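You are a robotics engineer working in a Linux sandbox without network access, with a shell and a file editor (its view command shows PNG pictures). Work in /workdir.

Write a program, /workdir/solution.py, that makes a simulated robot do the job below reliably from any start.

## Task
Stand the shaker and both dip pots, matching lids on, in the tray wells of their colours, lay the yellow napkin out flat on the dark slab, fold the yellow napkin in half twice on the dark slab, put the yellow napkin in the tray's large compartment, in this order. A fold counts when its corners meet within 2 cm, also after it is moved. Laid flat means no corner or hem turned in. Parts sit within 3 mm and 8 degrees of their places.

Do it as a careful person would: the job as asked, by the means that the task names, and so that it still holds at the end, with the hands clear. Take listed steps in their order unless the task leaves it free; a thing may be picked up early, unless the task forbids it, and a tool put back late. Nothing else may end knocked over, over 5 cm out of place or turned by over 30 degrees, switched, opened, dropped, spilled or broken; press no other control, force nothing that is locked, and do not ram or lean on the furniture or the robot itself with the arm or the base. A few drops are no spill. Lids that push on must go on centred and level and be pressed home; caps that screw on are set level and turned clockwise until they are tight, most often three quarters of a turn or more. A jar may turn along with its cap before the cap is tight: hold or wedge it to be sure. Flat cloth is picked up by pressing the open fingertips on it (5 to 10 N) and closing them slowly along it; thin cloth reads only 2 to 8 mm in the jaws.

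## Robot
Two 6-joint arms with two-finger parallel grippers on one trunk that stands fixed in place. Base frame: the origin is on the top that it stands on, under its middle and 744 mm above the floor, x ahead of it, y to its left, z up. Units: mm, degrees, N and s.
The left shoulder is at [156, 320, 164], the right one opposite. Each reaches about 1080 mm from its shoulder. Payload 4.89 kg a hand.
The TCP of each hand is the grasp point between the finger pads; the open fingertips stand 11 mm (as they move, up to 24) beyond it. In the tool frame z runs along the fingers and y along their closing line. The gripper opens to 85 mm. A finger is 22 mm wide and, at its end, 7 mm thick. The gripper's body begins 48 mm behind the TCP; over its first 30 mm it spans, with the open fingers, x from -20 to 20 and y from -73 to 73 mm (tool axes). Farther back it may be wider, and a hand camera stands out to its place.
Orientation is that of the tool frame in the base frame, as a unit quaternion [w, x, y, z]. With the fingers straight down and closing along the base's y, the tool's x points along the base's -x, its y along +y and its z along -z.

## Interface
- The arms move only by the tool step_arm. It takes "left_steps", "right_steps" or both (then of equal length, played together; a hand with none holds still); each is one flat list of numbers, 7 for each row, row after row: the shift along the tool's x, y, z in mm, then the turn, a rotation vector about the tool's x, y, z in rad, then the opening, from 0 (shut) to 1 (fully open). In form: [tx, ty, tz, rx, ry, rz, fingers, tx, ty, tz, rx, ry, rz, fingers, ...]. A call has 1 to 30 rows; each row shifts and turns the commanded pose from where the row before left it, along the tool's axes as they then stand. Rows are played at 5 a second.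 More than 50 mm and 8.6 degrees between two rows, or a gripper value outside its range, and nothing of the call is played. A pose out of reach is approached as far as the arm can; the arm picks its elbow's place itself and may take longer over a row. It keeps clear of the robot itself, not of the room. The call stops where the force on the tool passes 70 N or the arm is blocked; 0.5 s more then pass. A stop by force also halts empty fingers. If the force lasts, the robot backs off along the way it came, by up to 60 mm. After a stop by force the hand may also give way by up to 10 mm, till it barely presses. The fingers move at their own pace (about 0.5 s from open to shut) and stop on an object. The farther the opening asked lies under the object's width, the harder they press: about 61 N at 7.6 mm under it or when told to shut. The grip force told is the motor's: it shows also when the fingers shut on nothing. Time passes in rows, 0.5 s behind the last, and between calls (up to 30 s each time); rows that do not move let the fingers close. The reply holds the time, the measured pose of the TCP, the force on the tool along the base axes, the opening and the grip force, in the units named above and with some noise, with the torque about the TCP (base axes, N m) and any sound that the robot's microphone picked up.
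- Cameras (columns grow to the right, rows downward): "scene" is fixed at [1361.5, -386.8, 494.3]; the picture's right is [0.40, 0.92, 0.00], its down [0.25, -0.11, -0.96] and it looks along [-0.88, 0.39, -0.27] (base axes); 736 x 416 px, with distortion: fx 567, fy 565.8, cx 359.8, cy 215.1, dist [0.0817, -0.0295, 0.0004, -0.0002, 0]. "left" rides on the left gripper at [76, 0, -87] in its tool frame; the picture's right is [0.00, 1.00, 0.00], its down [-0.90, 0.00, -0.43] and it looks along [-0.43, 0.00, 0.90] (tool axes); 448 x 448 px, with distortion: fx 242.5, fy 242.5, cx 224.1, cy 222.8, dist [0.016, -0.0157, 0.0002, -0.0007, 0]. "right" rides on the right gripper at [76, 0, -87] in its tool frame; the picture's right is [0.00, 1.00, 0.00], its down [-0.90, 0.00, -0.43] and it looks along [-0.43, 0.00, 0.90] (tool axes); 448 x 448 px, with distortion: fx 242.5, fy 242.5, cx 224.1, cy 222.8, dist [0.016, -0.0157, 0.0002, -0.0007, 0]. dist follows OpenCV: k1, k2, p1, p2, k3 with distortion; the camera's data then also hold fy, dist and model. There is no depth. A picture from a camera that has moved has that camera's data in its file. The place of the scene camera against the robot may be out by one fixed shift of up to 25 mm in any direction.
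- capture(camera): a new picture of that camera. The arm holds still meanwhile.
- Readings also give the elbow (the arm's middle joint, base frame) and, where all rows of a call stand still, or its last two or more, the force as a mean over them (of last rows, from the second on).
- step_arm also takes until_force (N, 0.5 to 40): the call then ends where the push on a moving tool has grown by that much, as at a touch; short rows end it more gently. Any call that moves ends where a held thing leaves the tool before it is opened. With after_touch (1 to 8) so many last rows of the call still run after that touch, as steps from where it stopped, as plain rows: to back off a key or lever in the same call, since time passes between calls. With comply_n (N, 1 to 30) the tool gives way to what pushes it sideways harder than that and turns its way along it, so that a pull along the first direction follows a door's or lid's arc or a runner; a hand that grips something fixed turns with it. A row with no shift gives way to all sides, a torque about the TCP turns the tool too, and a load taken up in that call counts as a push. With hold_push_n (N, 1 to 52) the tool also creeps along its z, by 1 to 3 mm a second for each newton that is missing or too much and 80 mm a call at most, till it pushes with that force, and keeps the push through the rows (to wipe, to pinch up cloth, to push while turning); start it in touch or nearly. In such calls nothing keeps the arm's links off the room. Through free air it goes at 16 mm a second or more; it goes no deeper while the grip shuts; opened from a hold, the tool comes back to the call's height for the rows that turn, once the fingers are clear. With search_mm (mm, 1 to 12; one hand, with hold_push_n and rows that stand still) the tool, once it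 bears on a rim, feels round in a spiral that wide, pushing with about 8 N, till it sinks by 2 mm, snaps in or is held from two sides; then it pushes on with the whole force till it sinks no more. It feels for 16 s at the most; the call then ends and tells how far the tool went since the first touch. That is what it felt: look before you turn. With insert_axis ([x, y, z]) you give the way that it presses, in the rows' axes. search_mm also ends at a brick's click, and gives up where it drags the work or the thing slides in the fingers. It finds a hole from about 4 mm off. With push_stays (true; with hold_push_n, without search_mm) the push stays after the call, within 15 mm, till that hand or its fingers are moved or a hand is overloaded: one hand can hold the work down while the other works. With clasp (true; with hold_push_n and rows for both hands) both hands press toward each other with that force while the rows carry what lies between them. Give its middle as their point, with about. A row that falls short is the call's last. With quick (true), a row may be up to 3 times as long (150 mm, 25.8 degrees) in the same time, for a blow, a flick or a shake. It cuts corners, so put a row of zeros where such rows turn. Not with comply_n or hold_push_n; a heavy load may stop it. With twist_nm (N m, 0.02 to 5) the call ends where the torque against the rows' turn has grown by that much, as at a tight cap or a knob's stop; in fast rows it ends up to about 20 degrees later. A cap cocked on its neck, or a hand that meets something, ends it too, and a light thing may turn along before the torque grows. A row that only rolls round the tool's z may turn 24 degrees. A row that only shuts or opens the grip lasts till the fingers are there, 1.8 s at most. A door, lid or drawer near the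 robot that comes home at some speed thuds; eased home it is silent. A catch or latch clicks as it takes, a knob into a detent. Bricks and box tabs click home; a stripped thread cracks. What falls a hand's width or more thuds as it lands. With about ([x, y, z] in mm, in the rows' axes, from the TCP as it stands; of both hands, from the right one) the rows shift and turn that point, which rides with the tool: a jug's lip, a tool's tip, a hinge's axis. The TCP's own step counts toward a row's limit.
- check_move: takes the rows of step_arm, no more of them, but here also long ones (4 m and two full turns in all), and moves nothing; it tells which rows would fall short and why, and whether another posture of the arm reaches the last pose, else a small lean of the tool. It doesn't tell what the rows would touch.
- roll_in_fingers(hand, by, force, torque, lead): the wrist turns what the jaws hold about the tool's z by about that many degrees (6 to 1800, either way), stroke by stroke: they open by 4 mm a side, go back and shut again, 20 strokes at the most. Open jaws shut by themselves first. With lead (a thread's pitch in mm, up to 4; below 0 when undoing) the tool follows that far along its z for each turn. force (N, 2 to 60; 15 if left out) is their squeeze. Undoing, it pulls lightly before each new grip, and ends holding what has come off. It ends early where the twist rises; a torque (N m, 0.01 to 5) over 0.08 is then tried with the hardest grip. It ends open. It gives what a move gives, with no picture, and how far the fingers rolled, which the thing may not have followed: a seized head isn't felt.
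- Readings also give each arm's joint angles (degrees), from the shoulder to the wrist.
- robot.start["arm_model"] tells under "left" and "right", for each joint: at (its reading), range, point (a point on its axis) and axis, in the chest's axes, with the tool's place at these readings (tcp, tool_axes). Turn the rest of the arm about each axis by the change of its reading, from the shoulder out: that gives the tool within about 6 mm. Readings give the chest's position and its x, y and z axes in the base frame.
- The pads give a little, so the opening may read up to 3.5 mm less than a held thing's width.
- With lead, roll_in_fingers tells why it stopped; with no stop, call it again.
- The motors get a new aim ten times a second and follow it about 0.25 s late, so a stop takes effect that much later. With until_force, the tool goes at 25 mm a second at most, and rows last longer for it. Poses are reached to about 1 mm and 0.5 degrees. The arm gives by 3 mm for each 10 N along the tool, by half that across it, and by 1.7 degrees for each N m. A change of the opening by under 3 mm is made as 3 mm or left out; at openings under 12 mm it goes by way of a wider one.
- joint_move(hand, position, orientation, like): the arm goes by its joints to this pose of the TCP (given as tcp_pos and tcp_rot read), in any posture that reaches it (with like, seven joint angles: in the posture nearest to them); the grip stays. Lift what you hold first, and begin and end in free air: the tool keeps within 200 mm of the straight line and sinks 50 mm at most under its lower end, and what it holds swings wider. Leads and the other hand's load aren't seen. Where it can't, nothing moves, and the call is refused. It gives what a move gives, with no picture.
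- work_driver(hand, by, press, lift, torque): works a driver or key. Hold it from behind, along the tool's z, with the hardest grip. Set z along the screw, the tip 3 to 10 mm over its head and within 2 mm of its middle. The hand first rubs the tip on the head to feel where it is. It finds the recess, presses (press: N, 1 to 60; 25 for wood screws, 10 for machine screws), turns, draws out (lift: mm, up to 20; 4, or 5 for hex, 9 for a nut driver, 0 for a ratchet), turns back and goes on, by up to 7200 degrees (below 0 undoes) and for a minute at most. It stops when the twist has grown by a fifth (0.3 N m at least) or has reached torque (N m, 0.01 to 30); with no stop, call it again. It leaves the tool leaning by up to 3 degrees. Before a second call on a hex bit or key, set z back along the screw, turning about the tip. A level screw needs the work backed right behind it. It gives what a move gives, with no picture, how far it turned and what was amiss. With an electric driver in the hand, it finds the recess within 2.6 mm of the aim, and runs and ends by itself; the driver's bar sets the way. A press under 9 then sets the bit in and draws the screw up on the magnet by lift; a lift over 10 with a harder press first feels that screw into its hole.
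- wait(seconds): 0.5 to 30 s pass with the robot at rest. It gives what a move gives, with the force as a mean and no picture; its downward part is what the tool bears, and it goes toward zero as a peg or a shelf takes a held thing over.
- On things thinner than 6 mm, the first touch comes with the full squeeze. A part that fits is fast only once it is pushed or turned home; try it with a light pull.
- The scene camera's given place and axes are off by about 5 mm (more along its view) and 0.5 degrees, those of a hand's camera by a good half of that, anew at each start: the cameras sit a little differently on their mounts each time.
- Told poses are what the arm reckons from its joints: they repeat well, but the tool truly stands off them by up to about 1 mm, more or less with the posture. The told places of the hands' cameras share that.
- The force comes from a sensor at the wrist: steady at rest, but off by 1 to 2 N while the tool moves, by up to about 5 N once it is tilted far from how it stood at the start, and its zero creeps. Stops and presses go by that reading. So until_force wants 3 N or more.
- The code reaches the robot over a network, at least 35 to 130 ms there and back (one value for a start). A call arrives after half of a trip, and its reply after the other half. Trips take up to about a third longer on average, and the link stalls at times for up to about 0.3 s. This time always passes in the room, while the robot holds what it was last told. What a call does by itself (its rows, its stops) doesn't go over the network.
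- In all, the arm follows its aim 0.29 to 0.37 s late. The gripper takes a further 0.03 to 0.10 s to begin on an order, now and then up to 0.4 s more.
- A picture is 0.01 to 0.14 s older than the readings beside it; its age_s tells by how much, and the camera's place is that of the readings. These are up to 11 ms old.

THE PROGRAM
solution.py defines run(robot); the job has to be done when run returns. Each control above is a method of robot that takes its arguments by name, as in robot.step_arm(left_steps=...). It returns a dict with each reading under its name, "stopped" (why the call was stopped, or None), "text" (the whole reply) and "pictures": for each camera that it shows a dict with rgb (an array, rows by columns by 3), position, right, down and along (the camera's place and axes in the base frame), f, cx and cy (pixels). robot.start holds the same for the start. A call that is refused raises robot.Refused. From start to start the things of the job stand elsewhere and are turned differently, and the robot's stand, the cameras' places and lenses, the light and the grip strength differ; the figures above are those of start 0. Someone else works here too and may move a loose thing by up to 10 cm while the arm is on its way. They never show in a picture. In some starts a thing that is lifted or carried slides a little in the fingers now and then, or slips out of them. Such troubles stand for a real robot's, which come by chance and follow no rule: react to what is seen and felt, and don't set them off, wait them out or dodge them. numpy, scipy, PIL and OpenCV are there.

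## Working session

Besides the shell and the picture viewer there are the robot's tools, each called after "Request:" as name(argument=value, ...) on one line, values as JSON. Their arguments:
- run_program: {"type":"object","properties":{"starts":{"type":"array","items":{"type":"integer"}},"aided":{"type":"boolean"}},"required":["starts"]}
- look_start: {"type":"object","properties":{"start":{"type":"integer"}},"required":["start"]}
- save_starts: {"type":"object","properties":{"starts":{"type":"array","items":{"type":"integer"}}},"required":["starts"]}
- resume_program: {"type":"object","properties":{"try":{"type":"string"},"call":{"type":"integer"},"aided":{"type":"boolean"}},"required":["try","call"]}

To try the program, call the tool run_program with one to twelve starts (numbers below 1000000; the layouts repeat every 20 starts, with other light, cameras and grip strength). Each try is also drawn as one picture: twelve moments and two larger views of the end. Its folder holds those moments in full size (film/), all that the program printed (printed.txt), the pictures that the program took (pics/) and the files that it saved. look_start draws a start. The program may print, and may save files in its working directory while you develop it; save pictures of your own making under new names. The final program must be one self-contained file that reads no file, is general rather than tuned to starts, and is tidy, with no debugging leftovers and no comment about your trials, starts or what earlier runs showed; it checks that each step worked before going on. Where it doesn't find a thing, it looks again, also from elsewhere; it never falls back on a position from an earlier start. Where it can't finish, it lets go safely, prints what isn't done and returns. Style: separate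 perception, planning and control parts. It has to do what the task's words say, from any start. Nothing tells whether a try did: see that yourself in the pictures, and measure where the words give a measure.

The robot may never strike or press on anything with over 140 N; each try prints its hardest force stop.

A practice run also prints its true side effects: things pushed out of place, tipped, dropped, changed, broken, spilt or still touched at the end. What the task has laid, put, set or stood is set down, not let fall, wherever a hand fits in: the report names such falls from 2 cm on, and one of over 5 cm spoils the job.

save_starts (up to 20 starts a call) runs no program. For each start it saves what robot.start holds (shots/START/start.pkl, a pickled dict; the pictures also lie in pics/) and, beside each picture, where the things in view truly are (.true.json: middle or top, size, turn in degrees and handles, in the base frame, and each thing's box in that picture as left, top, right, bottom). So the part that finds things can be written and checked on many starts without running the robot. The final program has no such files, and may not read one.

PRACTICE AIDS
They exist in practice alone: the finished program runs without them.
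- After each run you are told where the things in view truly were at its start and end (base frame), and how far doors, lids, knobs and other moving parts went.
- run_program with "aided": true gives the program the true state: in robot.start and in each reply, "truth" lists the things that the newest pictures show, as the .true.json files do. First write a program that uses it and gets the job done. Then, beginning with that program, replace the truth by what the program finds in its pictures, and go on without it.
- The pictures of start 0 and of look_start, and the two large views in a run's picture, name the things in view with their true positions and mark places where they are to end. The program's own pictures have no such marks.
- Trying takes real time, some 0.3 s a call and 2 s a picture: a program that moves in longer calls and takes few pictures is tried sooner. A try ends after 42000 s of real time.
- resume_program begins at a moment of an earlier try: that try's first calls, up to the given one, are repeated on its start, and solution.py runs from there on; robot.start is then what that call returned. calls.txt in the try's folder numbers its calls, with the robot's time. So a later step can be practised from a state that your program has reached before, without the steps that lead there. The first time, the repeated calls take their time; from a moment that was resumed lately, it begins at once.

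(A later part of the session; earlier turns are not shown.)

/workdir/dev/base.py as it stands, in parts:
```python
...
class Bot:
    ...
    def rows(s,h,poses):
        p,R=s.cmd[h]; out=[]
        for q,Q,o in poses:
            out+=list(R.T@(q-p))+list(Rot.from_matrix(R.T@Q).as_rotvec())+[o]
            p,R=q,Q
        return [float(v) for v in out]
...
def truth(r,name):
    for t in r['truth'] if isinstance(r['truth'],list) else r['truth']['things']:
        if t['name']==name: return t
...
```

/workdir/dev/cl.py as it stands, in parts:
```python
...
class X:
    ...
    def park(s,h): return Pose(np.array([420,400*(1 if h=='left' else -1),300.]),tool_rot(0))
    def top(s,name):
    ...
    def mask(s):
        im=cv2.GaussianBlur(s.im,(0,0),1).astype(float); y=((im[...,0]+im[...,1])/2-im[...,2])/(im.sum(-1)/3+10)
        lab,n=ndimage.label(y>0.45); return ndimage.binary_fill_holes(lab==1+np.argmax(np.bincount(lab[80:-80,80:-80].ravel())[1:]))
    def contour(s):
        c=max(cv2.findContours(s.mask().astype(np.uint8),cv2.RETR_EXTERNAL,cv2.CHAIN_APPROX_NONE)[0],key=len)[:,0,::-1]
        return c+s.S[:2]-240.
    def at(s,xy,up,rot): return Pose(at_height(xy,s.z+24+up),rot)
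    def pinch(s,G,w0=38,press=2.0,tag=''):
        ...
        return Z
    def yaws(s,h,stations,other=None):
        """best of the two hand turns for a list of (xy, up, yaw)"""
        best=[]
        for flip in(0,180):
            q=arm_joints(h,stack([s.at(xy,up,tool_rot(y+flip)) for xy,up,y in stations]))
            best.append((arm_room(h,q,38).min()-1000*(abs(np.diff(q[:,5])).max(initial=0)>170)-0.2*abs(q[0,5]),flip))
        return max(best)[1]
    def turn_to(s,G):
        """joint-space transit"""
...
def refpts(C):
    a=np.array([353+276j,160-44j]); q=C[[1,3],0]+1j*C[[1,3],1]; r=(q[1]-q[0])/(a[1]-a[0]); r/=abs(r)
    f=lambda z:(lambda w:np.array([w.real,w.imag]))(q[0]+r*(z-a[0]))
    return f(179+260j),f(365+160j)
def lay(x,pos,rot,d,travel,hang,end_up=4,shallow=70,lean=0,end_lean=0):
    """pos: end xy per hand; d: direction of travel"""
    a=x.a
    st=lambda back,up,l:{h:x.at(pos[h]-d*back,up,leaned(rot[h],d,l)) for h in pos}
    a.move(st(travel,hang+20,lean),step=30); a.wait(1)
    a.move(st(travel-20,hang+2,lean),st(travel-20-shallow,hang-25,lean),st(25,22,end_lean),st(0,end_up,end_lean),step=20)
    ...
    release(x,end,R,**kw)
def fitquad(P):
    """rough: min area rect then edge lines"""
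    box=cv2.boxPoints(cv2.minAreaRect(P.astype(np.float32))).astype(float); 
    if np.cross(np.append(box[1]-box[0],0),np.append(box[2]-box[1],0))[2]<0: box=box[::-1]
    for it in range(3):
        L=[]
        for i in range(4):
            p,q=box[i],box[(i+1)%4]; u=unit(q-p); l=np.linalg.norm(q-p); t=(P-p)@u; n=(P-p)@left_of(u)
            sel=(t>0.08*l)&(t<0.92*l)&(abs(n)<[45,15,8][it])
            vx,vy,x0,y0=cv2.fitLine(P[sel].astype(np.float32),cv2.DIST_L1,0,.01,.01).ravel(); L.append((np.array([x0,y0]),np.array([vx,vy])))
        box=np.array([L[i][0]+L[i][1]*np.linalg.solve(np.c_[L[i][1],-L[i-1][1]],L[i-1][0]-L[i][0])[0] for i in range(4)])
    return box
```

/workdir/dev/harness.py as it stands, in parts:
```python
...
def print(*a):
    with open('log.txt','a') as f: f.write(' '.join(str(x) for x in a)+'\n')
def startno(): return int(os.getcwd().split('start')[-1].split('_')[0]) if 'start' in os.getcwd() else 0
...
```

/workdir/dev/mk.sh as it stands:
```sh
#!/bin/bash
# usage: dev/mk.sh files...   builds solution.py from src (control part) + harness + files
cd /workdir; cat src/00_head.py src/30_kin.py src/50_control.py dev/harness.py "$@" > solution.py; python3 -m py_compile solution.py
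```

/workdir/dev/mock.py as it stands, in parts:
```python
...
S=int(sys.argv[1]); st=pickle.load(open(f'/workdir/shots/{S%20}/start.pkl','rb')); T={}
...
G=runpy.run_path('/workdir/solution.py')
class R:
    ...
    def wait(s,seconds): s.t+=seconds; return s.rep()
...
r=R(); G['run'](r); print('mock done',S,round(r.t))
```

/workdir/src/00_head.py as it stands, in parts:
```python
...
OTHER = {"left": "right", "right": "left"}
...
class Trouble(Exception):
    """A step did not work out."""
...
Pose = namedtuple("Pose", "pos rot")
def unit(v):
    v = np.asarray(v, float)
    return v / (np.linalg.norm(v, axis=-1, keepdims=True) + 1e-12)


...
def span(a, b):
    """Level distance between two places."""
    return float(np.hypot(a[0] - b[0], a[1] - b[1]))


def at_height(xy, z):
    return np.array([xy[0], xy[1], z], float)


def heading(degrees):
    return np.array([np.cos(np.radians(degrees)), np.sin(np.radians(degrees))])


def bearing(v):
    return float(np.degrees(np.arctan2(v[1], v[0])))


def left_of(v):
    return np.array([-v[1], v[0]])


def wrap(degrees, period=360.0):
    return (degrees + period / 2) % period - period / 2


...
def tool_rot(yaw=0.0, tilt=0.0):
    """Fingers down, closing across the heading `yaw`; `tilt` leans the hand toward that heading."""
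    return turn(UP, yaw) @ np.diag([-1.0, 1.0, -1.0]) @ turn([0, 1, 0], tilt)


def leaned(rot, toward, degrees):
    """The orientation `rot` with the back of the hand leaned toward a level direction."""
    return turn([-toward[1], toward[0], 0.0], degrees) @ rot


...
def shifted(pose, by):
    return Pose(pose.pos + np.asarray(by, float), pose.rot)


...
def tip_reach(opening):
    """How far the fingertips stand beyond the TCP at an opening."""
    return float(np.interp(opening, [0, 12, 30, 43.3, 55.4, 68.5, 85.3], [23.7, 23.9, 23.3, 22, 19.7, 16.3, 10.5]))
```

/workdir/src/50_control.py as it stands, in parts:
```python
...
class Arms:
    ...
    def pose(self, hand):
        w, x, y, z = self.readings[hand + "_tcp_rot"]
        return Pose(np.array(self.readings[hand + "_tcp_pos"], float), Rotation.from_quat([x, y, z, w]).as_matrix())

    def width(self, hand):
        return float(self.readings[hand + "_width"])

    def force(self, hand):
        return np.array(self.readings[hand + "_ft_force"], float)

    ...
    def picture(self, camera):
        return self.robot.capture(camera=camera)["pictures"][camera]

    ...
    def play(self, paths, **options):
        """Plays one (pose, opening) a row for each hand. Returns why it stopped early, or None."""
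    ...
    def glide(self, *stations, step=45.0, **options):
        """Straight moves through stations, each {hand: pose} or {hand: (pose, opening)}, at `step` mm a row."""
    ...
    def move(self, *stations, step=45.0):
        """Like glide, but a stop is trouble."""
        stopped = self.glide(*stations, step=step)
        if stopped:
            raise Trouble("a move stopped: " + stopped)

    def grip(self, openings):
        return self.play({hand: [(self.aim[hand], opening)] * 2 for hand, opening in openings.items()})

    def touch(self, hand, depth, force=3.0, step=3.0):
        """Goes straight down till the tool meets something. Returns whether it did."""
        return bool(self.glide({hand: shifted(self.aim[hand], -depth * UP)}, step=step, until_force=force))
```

View /tmp/m.png

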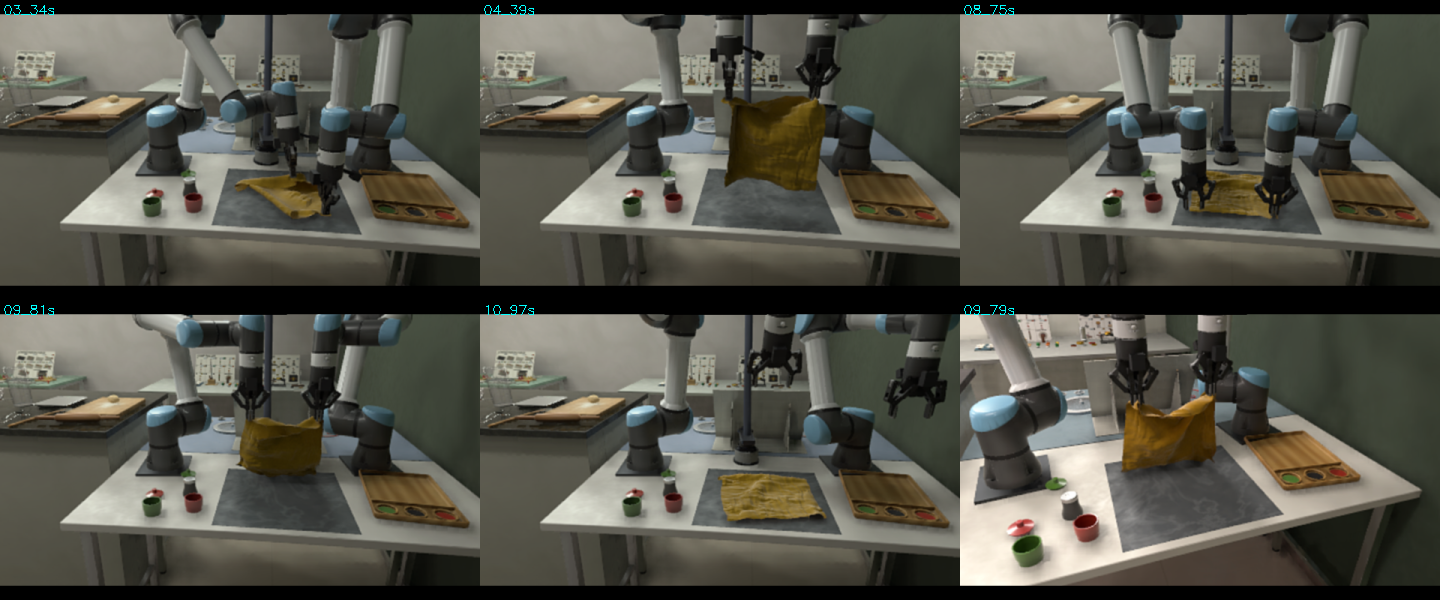

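```bash
cd /workdir && python3 - <<'E'
s=open('dev/cl.py').read()
a=s.index('    def at(s,xy'); b=s.index('    def yaws(s')
s=s[:a]+'''    def at(s,xy,up,rot,w=0):
        drop=11*abs(rot[2,0])+(w/2+7)*abs(rot[2,1])
        return Pose(at_height(xy,s.z+up+drop)-tip_reach(w)*rot[:,2],rot)
    def pinch(s,G,w0=38,f=5,tag='',up=7):
        a=s.a
        a.move({h:(s.at(xy,45,R,w0),w0) for h,(xy,R) in G.items()},{h:s.at(xy,up,R,w0) for h,(xy,R) in G.items()},step=30)
        for h in G: a.touch(h,up+6)
        a.play({h:[(a.aim[h],w0)]*7 for h in G},hold_push_n=f); F=[round(float(a.force(h)[2]),1) for h in G]; Z=[round(float(a.pose(h).pos[2]-s.at(*G[h][:1],0,G[h][1],w0).pos[2]),1) for h in G]
        a.play({h:[(a.aim[h],0)]*2 for h in G})
        a.move({h:shifted(a.aim[h],[0,0,12]) for h in G})
        print('pinch',tag,[(h[0],a.width(h),a.readings[h+'_grip_force']) for h in G],F,Z)
        return [a.width(h) for h in G]
    def taut(s,most=40):
        a=s.a; v=unit((a.aim['left'].pos-a.aim['right'].pos)*[1,1,0]); d0=span(a.aim['left'].pos,a.aim['right'].pos)
        st=a.glide({'left':shifted(a.aim['left'],v*most/2),'right':shifted(a.aim['right'],-v*most/2)},step=2,until_force=3)
        print('taut',round(d0),round(span(a.aim['left'].pos,a.aim['right'].pos)),bool(st),a.force('left'),a.force('right'),a.width('left'),a.width('right'))
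        tip=lambda h:a.aim[h].pos+23.7*a.aim[h].rot[:,2]
        return span(tip('left'),tip('right'))-3
    def inside(s,P):
        m=s.mask(); i=np.clip(np.round(np.asarray(P)-s.S[:2]+240).astype(int),0,479); return m[i[...,0],i[...,1]]
'''+s[b:]
a=s.index('def lay('); b=s.index('def fitquad')
s=s[:a]+'''def lay(x,pos,rot,d,travel,hang,end_up=4,shallow=70,dip=30,lean=0,end_lean=0,step=20):
    """pos: end xy per hand; d: direction of travel"""
    a=x.a
    st=lambda back,up,l:{h:x.at(pos[h]-d*back,up,leaned(rot[h],d,l)) for h in pos}
    a.move(st(travel,hang+20,lean),step=30); a.wait(1); a.picture('scene')
    a.move(st(travel-10,hang+2,lean),st(travel-10-shallow,hang-dip,lean),st(25,22,end_lean),st(0,end_up,end_lean),step=step)
def unpinch(x,pos,R,d,f=3,w=38,drag=28):
    a=x.a
    if f:
        for h in pos: a.touch(h,10)
        a.play({h:[(a.aim[h],0)]*3+[(shifted(a.aim[h],np.append(d*drag*t,0)),w) for t in np.arange(1,7)/6] for h in pos},hold_push_n=f)
    else: a.grip({h:w for h in pos})
    a.move({h:shifted(a.aim[h],[0,0,40]) for h in pos},step=20)
def flatten1(x,side=320):
    a=x.a; C=x.top('t0'); F2,F0=refpts(C); S=x.S[:2]
    ur=unit(F2-C[2]); c=left_of(ur); pr=C[2]+c*(10+19)+ur*18
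    u=unit(F2-C[1]); pl=C[1]+u*15+left_of(u)*27
    D=side-33-30
    yl=bearing(u); yr=bearing(ur); dl=wrap(270-bearing(u)); dr=wrap(90-bearing(ur))
    el=S+[-115,D/2]; er=S+[-115,-D/2]
    yl+=x.yaws('left',[(pl,0,yl),(S+[0,D/2],300,yl+dl),(el,0,yl+dl)]); yr+=x.yaws('right',[(pr,0,yr),(S+[0,-D/2],300,yr+dr),(er,0,yr+dr)])
    x.turn_to({'right':x.at(pr,120,tool_rot(yr))})
    if not 0.6<x.pinch({'right':(pr,tool_rot(yr))},tag='c2')[0]<2.6: raise Trouble('c2')
    p2=F2+unit(C[3]-F2)*80; Rr=leaned(tool_rot(yr+dr),unit(p2-pl),15)
    a.move({'right':x.at(pr,35,tool_rot(yr))},{'right':x.at(p2,55,Rr)},step=25)
    x.turn_to({'left':x.at(pl,120,tool_rot(yl))}); a.picture('left'); c1=np.array(x.r.truth['yellow napkin']['own_corners'][1][:2]); pl=pl+c1-C[1]
    if x.pinch({'left':(pl,tool_rot(yl))},tag='c1')[0]<0.6: raise Trouble('c1')
    a.move({'left':x.at(pl,150,tool_rot(yl)),'right':x.at(p2,150,Rr)},step=30)
    R={'left':tool_rot(yl+dl),'right':tool_rot(yr+dr)}
    a.move({'left':x.at(S+[60,D/2],340,R['left']),'right':x.at(S+[60,-D/2],340,R['right'])},step=30)
    D=x.taut(60); end={'left':S+[-105,D/2],'right':S+[-105,-D/2]}; d=np.array([-1.,0])
    lay(x,end,R,d,330,side-46)
    unpinch(x,end,R,d,f=0)
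def relay(x,sg,name,f=3,**kw):
    a=x.a; S=x.S[:2]; Q=fitquad(x.contour())
    if 'mock' in os.getcwd(): Q=S+np.array([[160,160],[160,-160],[-160,160],[-160,-160.]])
    hem=Q[np.argsort(-sg*Q[:,0])[:2]]; cl,cr=hem[np.argsort(-hem[:,1])]
    v=unit(cl-cr); d=sg*np.array([v[1],-v[0]]); pos={}
    for h,c,i in(('left',cl,-v),('right',cr,v)):
        opts=sorted(itertools.product(range(0,50,2),repeat=2),key=lambda o:o[0]+o[1])
        for o in opts:
            p=c+i*(14+o[0])-d*(27+o[1])
            if 'mock' in os.getcwd() or x.inside([p+i*j+d*k for j in(-12,12) for k in(-26,25)]).all(): break
        pos[h]=p; print('offset',h,o)
    y=bearing(v); D=span(*pos.values()); e=np.array([sg,0.]); mid=S+[15+sg*115,0]
    Y={h:x.yaws(h,[(pos[h],0,y),(mid+[0,k*D/2],0,90)]) for h,k in(('left',1),('right',-1))}
    x.turn_to({h:x.at(pos[h],120,tool_rot(y+Y[h])) for h in pos})
    if min(x.pinch({h:(pos[h],tool_rot(y+Y[h])) for h in pos},tag=name))<0.6:
        a.grip({h:38 for h in pos}); x.top(name); return
    R={h:tool_rot(90+Y[h]) for h in pos}
    a.move({h:x.at(mid-e*80+[0,k*D/2],200,R[h]) for h,k in(('left',1),('right',-1))},step=30)
    D=x.taut(60); end={h:mid+[0,k*D/2] for h,k in(('left',1),('right',-1))}
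    lay(x,end,R,e,310,275,lean=20 if sg>0 else 0,**kw)
    unpinch(x,end,R,e,f=f); x.top(name)
def stretch(x,name,f=3,inset=32,out=34):
    a=x.a; Q=fitquad(x.contour())
    if 'mock' in os.getcwd(): Q=x.S[:2]+np.array([[160,160],[160,-160],[-160,-160],[-160,160.]])
    for i in(0,1):
        pair=Q[[i,i+2]]; cl,cr=pair[np.argsort(-pair[:,1])]; v=unit(cl-cr); G={}
        for h,c,o in(('left',cl,v),('right',cr,-v)):
            p=c-o*inset
            for _ in range(20):
                if x.inside([p+o*10+left_of(o)*k for k in(-9,9)]).all() or 'mock' in os.getcwd(): break
                p=p-o*3
            y=bearing(o)+90; G[h]=(p,tool_rot(y+x.yaws(h,[(p,0,y)])),o)
        x.turn_to({h:x.at(p,100,R) for h,(p,R,o) in G.items()})
        a.move({h:(x.at(p,6,R),0) for h,(p,R,o) in G.items()},step=30)
        for h in G: a.touch(h,12)
        a.play({h:[(a.aim[h],0)]*3+[(shifted(a.aim[h],np.append(o*out*t,0)),0) for t in np.arange(1,9)/8] for h,(p,R,o) in G.items()},hold_push_n=f)
        a.move({h:shifted(a.aim[h],[0,0,100]) for h in G})
    x.top(name)
def meet(x):
    C=np.array(x.r.truth['yellow napkin']['own_corners']); print('dist',{(i,j):int(np.linalg.norm(C[i]-C[j])) for i in range(4) for j in range(i) if np.linalg.norm(C[i]-C[j])<100})
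def let_go(x,hands,d):
    a=x.a; a.grip({h:14 for h in hands}); a.move({h:shifted(a.aim[h],-30*a.aim[h].rot[:,2]) for h in hands},{h:shifted(a.aim[h],-30*a.aim[h].rot[:,2]+[0,0,40]) for h in hands},step=12)
def fold1(x,name,swing=75,end_lean=35,**kw):
    a=x.a; S=x.S[:2]; Q=fitquad(x.contour())
    if 'mock' in os.getcwd(): Q=x.S[:2]+np.array([[160,160],[160,-160],[-160,-160],[-160,160.]])
    M=(Q+np.roll(Q,1,0))/2; ml,mr=M[np.argmax(M[:,1])],M[np.argmin(M[:,1])]; v=unit(ml-mr); y=bearing(v); print('sides',np.linalg.norm(Q-np.roll(Q,1,0),axis=1).round())
    pos={'left':ml-v*14,'right':mr+v*14}; D=span(*pos.values()); c=S+[25,0]; v2=heading(90-swing); d=left_of(v2)*-1
    K={'left':1,'right':-1}; Y={h:x.yaws(h,[(pos[h],0,y),(c+v2*K[h]*D/2,0,90-swing)]) for h in pos}
    x.turn_to({h:x.at(pos[h],120,tool_rot(y+Y[h])) for h in pos})
    if min(x.pinch({h:(pos[h],tool_rot(y+Y[h])) for h in pos},tag=name))<0.6: raise Trouble('fold1 pinch')
    a.move({h:x.at(pos[h],180,tool_rot(y+Y[h])) for h in pos},step=20); D=x.taut(30)
    m=(ml+mr)/2
    a.move(*[{h:x.at(m+(c-m)*t+heading(y+(90-swing-y)*t)*K[h]*D/2,180,tool_rot(y+(90-swing-y)*t+Y[h])) for h in pos} for t in np.arange(1,13)/12])
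    end={h:c+d*60+v2*K[h]*D/2 for h in pos}
    lay(x,end,{h:tool_rot(90-swing+Y[h]) for h in pos},d,210,141,end_up=6,shallow=60,end_lean=end_lean,step=12,**kw)
    let_go(x,pos,d); x.top(name); meet(x)
def fold2(x,name,variants,end_lean=35):
    a=x.a; S=x.S[:2]
    for n,(inset,w0,f) in enumerate(variants):
        Q=fitquad(x.contour()); C=np.array(x.r.truth['yellow napkin']['own_corners'])[:,:2]
        if 'mock' in os.getcwd(): Q=x.S[:2]+np.array([[160,80],[160,-80],[-160,-80],[-160,80.]])
        M=(Q+np.roll(Q,1,0))/2; L=np.linalg.norm(Q-np.roll(Q,1,0),axis=1); M=M[np.argsort(-L)[:2]]; ml,mr=M[np.argsort(-M[:,1])]; v=unit(ml-mr); y=bearing(v)
        op='left' if span(C.mean(0),ml)<span(C.mean(0),mr) else 'right'; K={'left':1,'right':-1}
        pos={'left':ml-v*(inset if op=='left' else 22),'right':mr+v*(inset if op=='right' else 22)}
        def rot(h,y): return tool_rot(y+(180 if h=='left' else 0),0 if h==op else -25)
        x.turn_to({h:x.at(pos[h]+v*K[h]*60,100,rot(h,y)) for h in pos})
        w=x.pinch({op:(pos[op],rot(op,y))},w0,f,tag=name+str((op,inset,w0,f)))[0]
        if w>2.5 or 'mock' in os.getcwd(): break
        a.move({op:x.at(pos[op],5,rot(op,y))}); unpinch(x,{op:0},None,v*0,f=3,w=w0,drag=0); x.top(name+'_%d'%n)
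    else: raise Trouble('no two layers')
    o=OTHER[op]; x.pinch({o:(pos[o],rot(o,y))},w0,5,tag='closed side')
    a.move({h:x.at(pos[h],180,rot(h,y)) for h in pos},step=20); D=x.taut(20); d=-left_of(v); c=(ml+mr)/2
    end={h:c+d*70+v*K[h]*D/2 for h in pos}
    lay(x,end,{h:rot(h,y) for h in pos},d,210,160-w0/2,end_up=7,shallow=60,end_lean=end_lean,step=12)
    let_go(x,pos,d); x.top(name); meet(x); return d
def carry(x,name,d,w0=44,edge=-5,f=5,end_lean=35):
    a=x.a; S=x.S[:2]; Q=fitquad(x.contour()); M=(Q+np.roll(Q,1,0))/2; i=np.argmax(M@d); d=unit(M[i]-M.mean(0)); p=M[i]-d*(edge+w0/2)
    if 'mock' in os.getcwd(): p=S
    y=bearing(d)+90; y+=x.yaws('left',[(p,0,y)]); R=tool_rot(y); a.move({'right':x.park('right')})
    x.turn_to({'left':x.at(p,100,R)}); x.pinch({'left':(p,R)},w0,f,tag=name+str((w0,edge,f)),up=14)
    a.move({'left':x.at(p,100,R)},step=20)
    lay(x,{'left':S+d*70},{'left':R},d,200,160-w0/2,end_up=7,shallow=50,end_lean=end_lean,step=12)
    let_go(x,['left'],d); x.top(name); meet(x)
'''+s[b:]
open('dev/cl.py','w').write(s)
E
cat > dev/e12.py <<'E'
def main(robot):
    x=X(robot); a=x.a; k=(startno()//20)%4
    flatten1(x); x.top('t1')
    relay(x,1,'t2',f=[3,0,3,2][k],shallow=[70,70,30,100][k],dip=[30,30,30,50][k]); relay(x,-1,'t3',f=[3,3,0,2][k],step=[20,45,45,20][k]); stretch(x,'t4',f=[3,2,4,3][k])
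    fold1(x,'t5')
    V=[(14,38,5),(14,50,9),(4,38,6),(8,60,12)]
    d=fold2(x,'t6',V[k:]+V[:k]); carry(x,'t7',d); carry(x,'t8',d,w0=60,edge=-8)
E
dev/mk.sh dev/cl.py dev/e12.py; for s in 9 25 46 63; do python3 dev/mock.py $s; done
```

```text
ROOM -1 left 24.2 [408. 144. 267.] [ 21.  -8. 109. 101.  90.  73.]
ROOM 0 left 103.2 [190. 199.  13.] [ 28. -15. 160. 145.  90. -62.]
ROOM -1 left 128.0 [155. 183.  14.] [ 36. -15. 160. 144.  90.  81.]
ROOM -3 right 158.6 [201. -79.  25.] [ 20.   2. 160. 165.  55.   6.]
ROOM -9 right 158.8 [203. -87.  19.] [ 18.   2. 161. 165.  55.   4.]
ROOM -9 right 159.6 [203. -87.  19.] [ 18.   2. 161. 165.  55.   4.]
ROOM -8 right 160.6 [204. -93.  28.] [ 16.  -2. 161. 159.  55.   2.]
mock done 9 262
ROOM -4 right 155.0 [204. -90.  34.] [ 17.  -4. 160. 158.  55.   3.]
ROOM -10 right 155.2 [206. -98.  29.] [ 15.  -4. 161. 157.  55.   0.]
ROOM -15 right 155.4 [ 208. -106.   23.] [ 13.  -4. 162. 157.  55.  -3.]
ROOM -15 right 156.2 [ 208. -106.   23.] [ 13.  -4. 162. 157.  55.  -3.]
ROOM -13 right 157.2 [ 209. -112.   32.] [ 11.  -8. 161. 151.  55.  -4.]
mock done 25 259
ROOM -3 left 24.0 [456. 219. 259.] [  9.  -8. 110. 102.  90.  55.]
ROOM -7 left 37.0 [235. 246.  18.] [ 12. -19. 160. 141.  90. 102.]
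ROOM -7 left 37.8 [235. 246.  18.] [ 12. -19. 160. 141.  90. 102.]
ROOM -3 left 80.6 [207. 235.  39.] [ 17. -28. 159. 131.  90. -73.]
ROOM -16 left 80.8 [207. 235.  20.] [ 17. -23. 161. 139.  90. -73.]
ROOM -17 left 81.6 [207. 235.  17.] [ 17. -22. 162. 140.  90. -73.]
ROOM -20 left 84.8 [207. 235.  12.] [ 17. -20. 162. 142.  90. -73.]
ROOM -13 left 85.8 [207. 235.  24.] [ 17. -24. 161. 137.  90. -73.]
ROOM -15 left 97.8 [240. 263.  18.] [  7. -21. 161. 140.  90. -83.]
ROOM -15 left 98.6 [240. 263.  18.] [  7. -21. 161. 140.  90. -83.]
ROOM -1 left 99.6 [240. 263.  38.] [  7. -27. 159. 132.  90. -83.]
ROOM -12 left 119.8 [203. 226.  20.] [ 20. -21. 161. 139.  90.  65.]
ROOM -13 left 120.6 [203. 226.  17.] [ 20. -20. 161. 141.  90.  65.]
ROOM -19 left 122.0 [200. 229.  14.] [ 19. -21. 162. 141.  90.  64.]
ROOM -27 left 122.4 [194. 235.  14.] [ 18. -24. 163. 139.  90.  63.]
ROOM -35 left 122.8 [188. 241.  14.] [ 17. -27. 164. 137.  90.  62.]
ROOM -42 left 123.2 [182. 247.  14.] [ 15. -31. 165. 134.  90.  60.]
ROOM -18 left 124.2 [179. 250.  47.] [ 15. -42. 161. 119.  90.  60.]
mock done 46 258
ROOM -1 left 38.6 [195. 211.  24.] [ 25. -20. 159. 139.  90. 115.]
ROOM -1 left 39.4 [195. 211.  24.] [ 25. -20. 159. 139.  90. 115.]
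ROOM -4 left 82.4 [167. 200.  26.] [ 31. -22. 160. 138.  90. -59.]
ROOM -6 left 83.2 [167. 200.  23.] [ 31. -21. 160. 139.  90. -59.]
ROOM -9 left 86.4 [167. 200.  18.] [ 31. -19. 161. 141.  90. -59.]
ROOM -1 left 87.4 [167. 200.  30.] [ 31. -23. 159. 136.  90. -59.]
ROOM -12 left 102.0 [200. 229.  24.] [ 19. -24. 161. 137.  90. -71.]
ROOM -14 left 102.8 [200. 229.  21.] [ 19. -23. 161. 138.  90. -71.]
ROOM -20 left 104.4 [191. 229.  19.] [ 20. -24. 162. 138.  90. -70.]
ROOM -27 left 105.0 [177. 229.  19.] [ 22. -27. 163. 136.  90. -68.]
ROOM -14 left 106.0 [172. 229.  39.] [ 23. -34. 161. 127.  90. -67.]
ROOM 0 left 127.2 [163. 191.  23.] [ 34. -19. 159. 140.  90.  79.]
ROOM -6 left 128.6 [160. 194.  20.] [ 33. -19. 160. 141.  90.  78.]
ROOM -13 left 129.0 [154. 200.  20.] [ 33. -22. 161. 139.  90.  78.]
ROOM -21 left 129.4 [148. 206.  20.] [ 32. -25. 162. 137.  90.  77.]
ROOM -28 left 129.8 [142. 212.  20.] [ 32. -28. 163. 135.  90.  77.]
ROOM -5 left 130.8 [139. 215.  53.] [ 31. -38. 159. 121.  90.  76.]
mock done 63 263
```

Request:
run_program(starts=[5,29,53,78], aided=true)

```text
start 5: the program ran to its end; ended at 183 s after 90 calls; force stops 0; side effects: tt napkin is still touched; picture: runs/013_start5/film.png
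truly, at the start (base frame, mm): bamboo tasting tray middle [463.0, 421.0, 4.0], turned 165.0 degrees; salsa pot middle [7.0, -131.0, 16.0], turned -96.0 degrees; salsa pot lid middle [219.0, -428.0, 8.0], turned 159.0 degrees; guacamole pot middle [333.0, -335.0, 16.0], turned -44.0 degrees; guacamole pot lid middle [149.0, -209.0, 8.0], turned 102.0 degrees; pepper shaker middle [407.0, -252.0, 25.0], turned 47.0 degrees; yellow napkin middle [297.0, 36.0, -1.0], its own corners [[315.0, 137.0, -5.0], [452.0, 169.0, -6.0], [372.0, 81.0, -4.0], [227.0, -129.0, -5.0]], 43% lying open; dark slab top [318.0, 6.0, -6.0], turned -100.0 degrees; tray's large compartment top [475.0, 466.0, 0.0], turned 165.0 degrees
truly, at the end (base frame, mm): bamboo tasting tray middle [463.0, 421.0, 4.0], turned 165.0 degrees; salsa pot middle [7.0, -131.0, 16.0], turned -96.0 degrees; salsa pot lid middle [219.0, -428.0, 8.0], turned 159.0 degrees; guacamole pot middle [333.0, -335.0, 16.0], turned -44.0 degrees; guacamole pot lid middle [149.0, -209.0, 8.0], turned 102.0 degrees; pepper shaker middle [407.0, -252.0, 25.0], turned 47.0 degrees; yellow napkin middle [342.0, 23.0, -1.0], its own corners [[485.0, 137.0, -2.0], [482.0, 138.0, -1.0], [168.0, 63.0, 1.0], [169.0, 60.0, -6.0]], 48% lying open; dark slab top [318.0, 6.0, -6.0], turned -100.0 degrees; tray's large compartment top [475.0, 466.0, 0.0], turned 165.0 degrees
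EXC _lean),st(0,end_up,end_lean),step=step)
    ~~~~~~^^^^^^^^^^^^^^^^^^^^^^^^^^^^^^^^^^^^^^^^^^^^^^^^^^^^^^^^^^^^^^^^^^^^^^^^^^^^^^^^^^^^^^^^^^^^^^^^^^^^^^^^^^^^^^^^^^
  File "solution.py", line 305, in move
    raise Trouble("a move stopped: " + stopped)
<run_path>.Trouble: a move stopped: fell short

start 29: the program ran to its end; ended at 136 s after 74 calls; force stops 1, the hardest at 82 N; side effects: none; picture: runs/013_start29/film.png
truly, at the start (base frame, mm): bamboo tasting tray middle [323.0, 432.0, 1.0], turned -102.0 degrees; salsa pot middle [409.0, -265.0, 12.0], turned -143.0 degrees; salsa pot lid middle [322.0, -407.0, 4.0], turned 134.0 degrees; guacamole pot middle [431.0, -389.0, 12.0], turned 157.0 degrees; guacamole pot lid middle [156.0, -314.0, 4.0], turned 41.0 degrees; pepper shaker middle [313.0, -288.0, 21.0], turned 127.0 degrees; yellow napkin middle [323.0, 13.0, -4.0], its own corners [[328.0, 116.0, -9.0], [461.0, 163.0, -9.0], [391.0, 68.0, -7.0], [277.0, -161.0, -8.0]], 43% lying open; dark slab top [313.0, 25.0, -10.0], turned -96.0 degrees; tray's large compartment top [278.0, 441.0, -3.0], turned -102.0 degrees
truly, at the end (base frame, mm): bamboo tasting tray middle [323.0, 432.0, 1.0], turned -102.0 degrees; salsa pot middle [409.0, -265.0, 12.0], turned -143.0 degrees; salsa pot lid middle [322.0, -407.0, 4.0], turned 134.0 degrees; guacamole pot middle [431.0, -389.0, 12.0], turned 157.0 degrees; guacamole pot lid middle [156.0, -314.0, 4.0], turned 41.0 degrees; pepper shaker middle [313.0, -288.0, 21.0], turned 127.0 degrees; yellow napkin middle [335.0, 38.0, -9.0], its own corners [[472.0, 208.0, -9.0], [158.0, 186.0, -9.0], [202.0, -127.0, -6.0], [516.0, -107.0, -9.0]], 96% lying open; dark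 slab top [313.0, 25.0, -10.0], turned -96.0 degrees; tray's large compartment top [278.0, 441.0, -3.0], turned -102.0 degrees; spice tin leaflet middle [-210.0, 80.0, 129.0], turned -96.0 degrees
EXC ^^^^^^^^^^^
  File "solution.py", line 493, in stretch
    a.move({h:shifted(a.aim[h],[0,0,100]) for h in G})
    ~~~~~~^^^^^^^^^^^^^^^^^^^^^^^^^^^^^^^^^^^^^^^^^^^^
  File "solution.py", line 305, in move
    raise Trouble("a move stopped: " + stopped)
<run_path>.Trouble: a move stopped: fell short

start 53: the program ran to its end; ended at 192 s after 98 calls; force stops 0; side effects: tt napkin is still touched; picture: runs/013_start53/film.png
truly, at the start (base frame, mm): bamboo tasting tray middle [364.0, 396.0, 8.0], turned -101.0 degrees; salsa pot middle [449.0, -210.0, 19.0], turned -144.0 degrees; salsa pot lid middle [438.0, -312.0, 12.0], turned 104.0 degrees; guacamole pot middle [206.0, -325.0, 19.0], turned 92.0 degrees; guacamole pot lid middle [338.0, -356.0, 12.0], turned 180.0 degrees; pepper shaker middle [298.0, -211.0, 28.0], turned -28.0 degrees; yellow napkin middle [279.0, 48.0, 4.0], its own corners [[284.0, 149.0, 0.0], [417.0, 197.0, -1.0], [347.0, 100.0, 1.0], [229.0, -125.0, 0.0]], 43% lying open; dark slab top [303.0, 20.0, -1.0], turned -93.0 degrees; tray's large compartment top [321.0, 404.0, 4.0], turned -101.0 degrees
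truly, at the end (base frame, mm): bamboo tasting tray middle [364.0, 396.0, 8.0], turned -101.0 degrees; salsa pot middle [449.0, -210.0, 19.0], turned -144.0 degrees; salsa pot lid middle [438.0, -312.0, 12.0], turned 104.0 degrees; guacamole pot middle [206.0, -325.0, 19.0], turned 92.0 degrees; guacamole pot lid middle [338.0, -356.0, 12.0], turned 180.0 degrees; pepper shaker middle [298.0, -211.0, 28.0], turned -28.0 degrees; yellow napkin middle [322.0, 33.0, 2.0], its own corners [[466.0, 128.0, 4.0], [452.0, 153.0, -1.0], [144.0, 75.0, -1.0], [155.0, 57.0, -1.0]], 52% lying open; dark slab top [303.0, 20.0, -1.0], turned -93.0 degrees; tray's large compartment top [321.0, 404.0, 4.0], turned -101.0 degrees
EXC _lean),st(0,end_up,end_lean),step=step)
    ~~~~~~^^^^^^^^^^^^^^^^^^^^^^^^^^^^^^^^^^^^^^^^^^^^^^^^^^^^^^^^^^^^^^^^^^^^^^^^^^^^^^^^^^^^^^^^^^^^^^^^^^^^^^^^^^^^^^^^^^
  File "solution.py", line 305, in move
    raise Trouble("a move stopped: " + stopped)
<run_path>.Trouble: a move stopped: fell short

start 78: the program ran to its end; ended at 178 s after 91 calls; force stops 0; side effects: tt napkin is still touched; picture: runs/013_start78/film.png
truly, at the start (base frame, mm): bamboo tasting tray middle [356.0, 391.0, 1.0], turned 94.0 degrees; salsa pot middle [228.0, -448.0, 11.0], turned 121.0 degrees; salsa pot lid middle [183.0, -323.0, 4.0], turned 97.0 degrees; guacamole pot middle [460.0, -287.0, 11.0], turned 51.0 degrees; guacamole pot lid middle [235.0, -241.0, 4.0], turned 2.0 degrees; pepper shaker middle [342.0, -363.0, 20.0], turned -177.0 degrees; yellow napkin middle [294.0, 39.0, -4.0], its own corners [[299.0, 141.0, -8.0], [431.0, 189.0, -9.0], [362.0, 92.0, -7.0], [245.0, -135.0, -8.0]], 43% lying open; dark slab top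 [318.0, 12.0, -9.0], turned -93.0 degrees; tray's large compartment top [400.0, 395.0, -3.0], turned 94.0 degrees
truly, at the end (base frame, mm): bamboo tasting tray middle [356.0, 391.0, 1.0], turned 94.0 degrees; salsa pot middle [228.0, -448.0, 11.0], turned 121.0 degrees; salsa pot lid middle [183.0, -323.0, 4.0], turned 97.0 degrees; guacamole pot middle [460.0, -287.0, 11.0], turned 51.0 degrees; guacamole pot lid middle [235.0, -241.0, 4.0], turned 2.0 degrees; pepper shaker middle [342.0, -363.0, 20.0], turned -177.0 degrees; yellow napkin middle [378.0, 15.0, -7.0], its own corners [[498.0, 191.0, -9.0], [214.0, 169.0, -9.0], [248.0, -146.0, -5.0], [559.0, -119.0, 5.0]], 88% lying open; dark slab top [318.0, 12.0, -9.0], turned -93.0 degrees; tray's large compartment top [400.0, 395.0, -3.0], turned 94.0 degrees
EXC ~~~~^^^^^^^^
  File "solution.py", line 506, in fold1
    if min(x.pinch({h:(pos[h],tool_rot(y+Y[h])) for h in pos},tag=name))<0.6: raise Trouble('fold1 pinch')
                                                                              ^^^^^^^^^^^^^^^^^^^^^^^^^^^^
<run_path>.Trouble: fold1 pinch
```

```bash
cd /workdir && cat > dev/sum.sh <<'E'
#!/bin/bash
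# dev/sum.sh RUN : short log + montage of t*.png per start (one row each)
cd /workdir; for d in runs/$1_*; do echo "== $d"; grep -vE "^  #|^    |^  File|^Traceback|^   check" $d/log.txt | sed -E 's/\[\[.*\]\] top/top/; s/pinch /P /; s/[(),{}]//g; s/'"'"'//g; s/\[[- 0-9.]*\] \[[- 0-9.]*\] ([0-9.]+ [0-9.]+)$/\1/' | tr '\n' '|' | cut -c1-${2:-1500}; echo; done
python3 - $1 ${3:-0.42} <<'P'
import sys,glob,cv2,numpy as np,os
sc=float(sys.argv[2]); rows=[]
for d in sorted(glob.glob(f'runs/{sys.argv[1]}_*')):
    r=[]
    for f in sorted(glob.glob(d+'/t*.png'),key=os.path.getmtime):
        if f.endswith('t0.png'): continue
        i=cv2.resize(cv2.imread(f),None,fx=sc,fy=sc,interpolation=cv2.INTER_AREA); cv2.putText(i,d.split('start')[-1]+' '+os.path.basename(f)[:-4],(2,12),0,0.4,(255,255,0)); r.append(i)
    n=int(1900/(480*sc))
    for k in range(0,len(r),n): rows.append(np.hstack(r[k:k+n]))
w=max(r.shape[1] for r in rows); cv2.imwrite('/tmp/m.png',np.vstack([np.pad(r,((0,0),(0,w-r.shape[1]),(0,0))) for r in rows]))
P
E
chmod +x dev/sum.sh; dev/sum.sh 013
```

```text
== runs/013_start29
t0 top 16.0 open 0.43 |P c2 [r 1.9 37.4] [5.0] [2.5]|P c1 [l 1.7 32.0] [5.0] [2.3]|taut 257 306 True 1.7 1.9|t1 top 0.0 open 0.95 |offset left 0 2|offset right 0 0|P t2 [l 1.7 38.0 r 1.9 13.6] [6.0 3.3] [2.2 1.8]|taut 279 290 True 1.7 1.9|t2 top 6.0 open 0.93 |offset left 10 2|offset right 0 0|P t3 [l 1.9 18.6 r 1.9 6.9] [5.3 7.6] [2.3 1.7]|taut 288 310 True 1.9 1.9|t3 top 4.0 open 0.95 |<run_path>.Trouble: a move stopped: fell short||real 341|

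== runs/013_start5
t0 top 20.0 open 0.43 |P c2 [r 1.9 44.8] [4.8] [2.1]|P c1 [l 1.9 26.6] [5.1] [1.2]|taut 257 296 True 1.9 1.9|t1 top 4.0 open 0.95 |offset left 0 0|offset right 0 0|P t2 [l 1.7 62.9 r 1.9 62.6] [5.0 5.0] [1.2 1.0]|taut 288 303 True 1.7 1.9|t2 top 7.0 open 0.97 |offset left 6 0|offset right 0 0|P t3 [l 1.9 16.1 r 0.0 0.0] [0.9 2.5] [1.4 1.0]|t3 top 7.0 open 0.95 |t4 top 13.0 open 0.94 |sides [325. 311. 322. 320.]|P t5 [l 1.9 56.3 r 1.9 21.4] [5.8 3.5] [1.2 1.0]|taut 288 308 True 1.9 1.9|<run_path>.Trouble: a move stopped: fell short||real 444|

== runs/013_start53
t0 top 25.0 open 0.43 |P c2 [r 1.9 22.3] [4.9] [1.8]|P c1 [l 1.7 75.3] [3.8] [0.8]|taut 257 298 True 1.7 1.9|t1 top 29.0 open 0.86 |offset left 0 2|offset right 0 0|P t2 [l 1.7 50.0 r 1.7 66.9] [3.4 5.3] [0.8 1.2]|taut 281 310 True 1.7 1.7|t2 top 11.0 open 0.96 |offset left 6 0|offset right 0 0|P t3 [l 1.7 86.5 r 1.2 87.0] [10.3 22.1] [0.5 0.8]|taut 297 308 True 1.7 1.2|t3 top 13.0 open 0.87 |t4 top 12.0 open 0.88 |sides [284. 315. 302. 321.]|P t5 [l 1.9 25.8 r 1.7 22.7] [8.9 6.1] [0.7 0.9]|taut 290 301 True 1.9 1.7|<run_path>.Trouble: a move stopped: fell short||real 472|

== runs/013_start78
t0 top 17.0 open 0.43 |P c2 [r 1.9 22.5] [5.0] [1.7]|P c1 [l 1.9 50.7] [3.7] [0.9]|taut 257 298 True 1.9 1.9|t1 top 21.0 open 0.93 |offset left 0 2|offset right 0 0|P t2 [l 1.5 66.8 r 1.9 20.6] [5.5 5.0] [1.2 0.8]|taut 287 296 True 1.5 1.9|t2 top 8.0 open 0.96 |offset left 4 2|offset right 0 0|P t3 [l 1.9 34.2 r 1.9 66.7] [1.7 5.5] [1.1 0.8]|taut 290 296 True 1.9 1.9|t3 top 7.0 open 0.96 |t4 top 4.0 open 0.91 |sides [309. 301. 310. 317.]|P t5 [l 1.9 53.8 r 0.0 0.1] [1.4 4.8] [1.2 1.1]|<run_path>.Trouble: fold1 pinch||real 439|
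```

View /tmp/m.png

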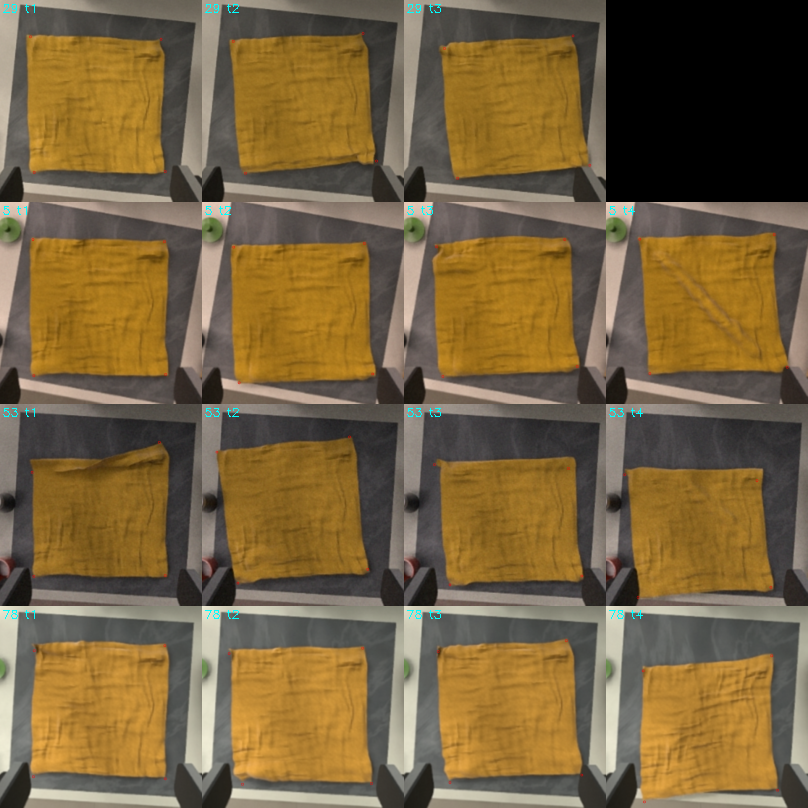

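```bash
cd /workdir
grep -B7 Traceback runs/013_start29/log.txt | cut -c1-260; echo; grep -B8 Traceback runs/013_start5/log.txt | cut -c1-200; echo;  grep -B7 Traceback runs/013_start78/log.txt | cut -c1-160; grep -B6 "pinch t3" runs/013_start5/log.txt | cut -c1-160;  grep -B5 "pinch t3" runs/013_start53/log.txt | cut -c1-160; grep -n "" runs/013_start5/calls.txt | sed -n '70,76p' | cut -c1-120; grep -n "cap0" runs/013_start{5,53,29}/log.txt | tail -n 32 | cut -d: -f1,3 | tr '\n' ' ' | sed 's/runs.013_//g; s/.log.txt: //g'
```

```text
  #68 t126.2 step L [182.6, 173.1, 113.1] F[-0.4, 0.3, -0.5] w84.7 g0 R [474.5, -82.4, 113.7] F[1.3, -0.4, 0.3] w84.7 g0  
  #69 t127.6 step L [183.1, 172.6, 19.2] F[-0.4, 0.3, -0.1] w0.0 g31 R [474.0, -81.1, 19.1] F[0.1, -0.5, -0.2] w0.0 g27  
  #70 t128.8 step L [183.1, 172.7, 16.1] F[-0.2, -0.4, 0.5] w0.0 g30 stopped in row 3 (left hand): the force on the tool changed by as much as was asked; the commanded pose now li 
  #71 t130.1 step R [474.7, -81.1, 15.5] F[0.3, -0.2, 0.8] w0.0 g27 stopped in row 4 (right hand): the force on the tool changed by as much as was asked; the commanded pose now l 
  #72 t133.0 step L [164.7, 189.7, 20.8] F[-0.8, -0.4, 0.1] w0.0 g31 R [499.0, -103.6, 15.7] F[-0.1, 0.2, 1.2] w0.0 g27  
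  #73 t135.1 step L [159.9, 192.9, 115.5] F[-0.5, -0.3, 0.1] w0.0 g30 R [499.4, -103.4, 114.8] F[1.0, 0.1, -0.4] w0.0 g27  
  #74 t136.2 wait L [159.9, 192.8, 115.5] F[-0.7, -0.4, -0.2] w0.0 g31 R [499.4, -103.4, 114.8] F[0.9, -0.4, -0.7] w0.0 g27  
Traceback (most recent call last):

  #84 t169.9 step L [317.6, 169.1, 197.3] F[-0.8, -2.0, -0.2] w1.9 g56 R [321.5, -138.7, 197.5] F[-0.2, 3.0, -0.5] w1.9 g22 stopped in row 8 (right hand): the force on the tool changed by as much as w
taut 288 308 True [-0.8 -2.  -0.2] [-0.2  3.  -0.5] 1.9 1.9
  #85 t173.0 step L [489.8, 45.5, 197.6] F[-0.5, 0.7, -0.1] w1.7 g57 R [196.3, -32.7, 197.1] F[0.5, 0.1, 0.0] w1.9 g21  
  #86 t174.9 step L [451.2, 190.4, 178.8] F[-0.6, 0.1, -1.0] w1.7 g56 R [156.8, 112.1, 178.2] F[0.8, 0.3, -0.7] w1.9 g20  
  #87 t176.5 wait L [451.1, 190.2, 178.7] F[-0.6, 0.1, -0.9] w1.7 g57 R [157.1, 111.7, 178.4] F[0.5, 0.5, -0.3] w1.9 g20  
  #88 cap009 scene
  #89 t182.1 step L [506.8, -17.8, 29.0] F[-2.5, -0.7, -0.7] w1.7 g56 R [210.7, -91.0, 32.0] F[1.0, 0.8, 1.2] w1.9 g20  
  #90 t183.1 wait L [506.8, -17.7, 29.1] F[-2.7, -0.8, -0.9] w1.7 g57 R [210.8, -90.9, 32.1] F[1.1, 1.1, 1.3] w1.9 g21  
Traceback (most recent call last):

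  #86 t166.5 step L [356.1, 150.3, 20.2] F[0.9, -0.3, 0.8] w38.1 g0 R [379.1, -129.6, 20.9] F[-0.8, 0.2, 0.2] w38.1 g0  
  #87 t168.0 step L [357.2, 150.7, 14.8] F[0.3, 0.1, 0.2] w38.1 g0 stopped in row 4 (left hand): the force on the tool changed by as much as was asked; the comm
  #88 t169.4 step R [378.5, -129.6, 14.8] F[-0.7, 0.1, 0.3] w38.1 g0 stopped in row 5 (right hand): the force on the tool changed by as much as was asked; the c
  #89 t171.5 step L [357.5, 150.6, 14.7] F[0.5, 0.2, 1.4] w38.1 g0 R [378.5, -129.6, 14.6] F[-0.8, 0.4, 4.8] w38.5 g1  
  #90 t177.3 step L [357.4, 150.5, 16.0] F[0.5, -0.1, 2.6] w1.9 g54 R [378.6, -128.9, 15.8] F[-2.6, -0.6, 16.6] w0.0 g0  
  #91 t178.1 step L [357.3, 150.6, 25.6] F[1.0, 0.4, -0.4] w1.9 g54 R [377.6, -129.8, 24.4] F[-0.5, 0.9, -0.2] w0.0 g0  
pinch t5 [('l', 1.9, 53.8), ('r', 0.0, 0.1)] [1.4, 4.8] [1.2, 1.1]
Traceback (most recent call last):
pinch t3 [('l', 1.9, 16.1), ('r', 0.0, 0.0)] [0.9, 2.5] [1.4, 1.0]
  #53 t103.5 step R [200.2, -169.0, 22.6] F[-0.4, -0.1, 1.3] w38.4 g1 stopped in row 4 (right hand): the force on the tool changed by as much as was asked; the 
  #54 t105.7 step L [170.9, 126.4, 22.0] F[-0.2, 1.5, 10.3] w39.1 g3 R [200.7, -168.6, 22.3] F[-2.0, -3.3, 22.1] w38.9 g3  
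  #55 t107.2 step L [170.9, 126.2, 23.8] F[1.3, -2.7, -4.2] w1.7 g87 R [199.9, -169.2, 24.9] F[0.9, 2.0, 1.6] w1.2 g86  
  #56 t108.3 wait L [171.1, 126.1, 23.6] F[-4.4, 3.6, 27.8] w1.7 g87 R [200.4, -168.6, 23.9] F[-9.4, -5.0, 47.8] w1.2 g87  
  #57 t109.3 step L [170.4, 127.1, 32.6] F[0.4, -0.2, -0.6] w1.7 g86 R [199.9, -169.3, 33.3] F[0.7, 0.6, -0.5] w1.2 g87  
pinch t3 [('l', 1.7, 86.5), ('r', 1.2, 87.0)] [10.3, 22.1] [0.5, 0.8]
70:70 140.0 s step_arm
71:71 142.9 s step_arm
72:72 144.2 s step_arm
73:73 145.2 s step_arm
74:74 147.7 s step_arm
75:75 147.7 s capture
76:76 151.5 s step_arm
start5 #3 cap001 right start5 #12 cap002 left start5 #23 cap003 scene start5 #29 cap004 right start5 #41 cap005 scene start5 #49 cap006 right start5 #60 cap007 right start5 #75 cap008 right start5 #88 cap009 scene start53 #3 cap001 right start53 #12 cap002 left start53 #23 cap003 scene start53 #29 cap004 right start53 #41 cap005 scene start53 #49 cap006 right start53 #62 cap007 scene start53 #68 cap008 right start53 #83 cap009 right start53 #96 cap010 scene start29 #3 cap001 right start29 #12 cap002 left start29 #23 cap003 scene start29 #29 cap004 right start29 #41 cap005 scene start29 #47 cap006 right start29 #59 cap007 scene start29 #67 cap008 right 
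```

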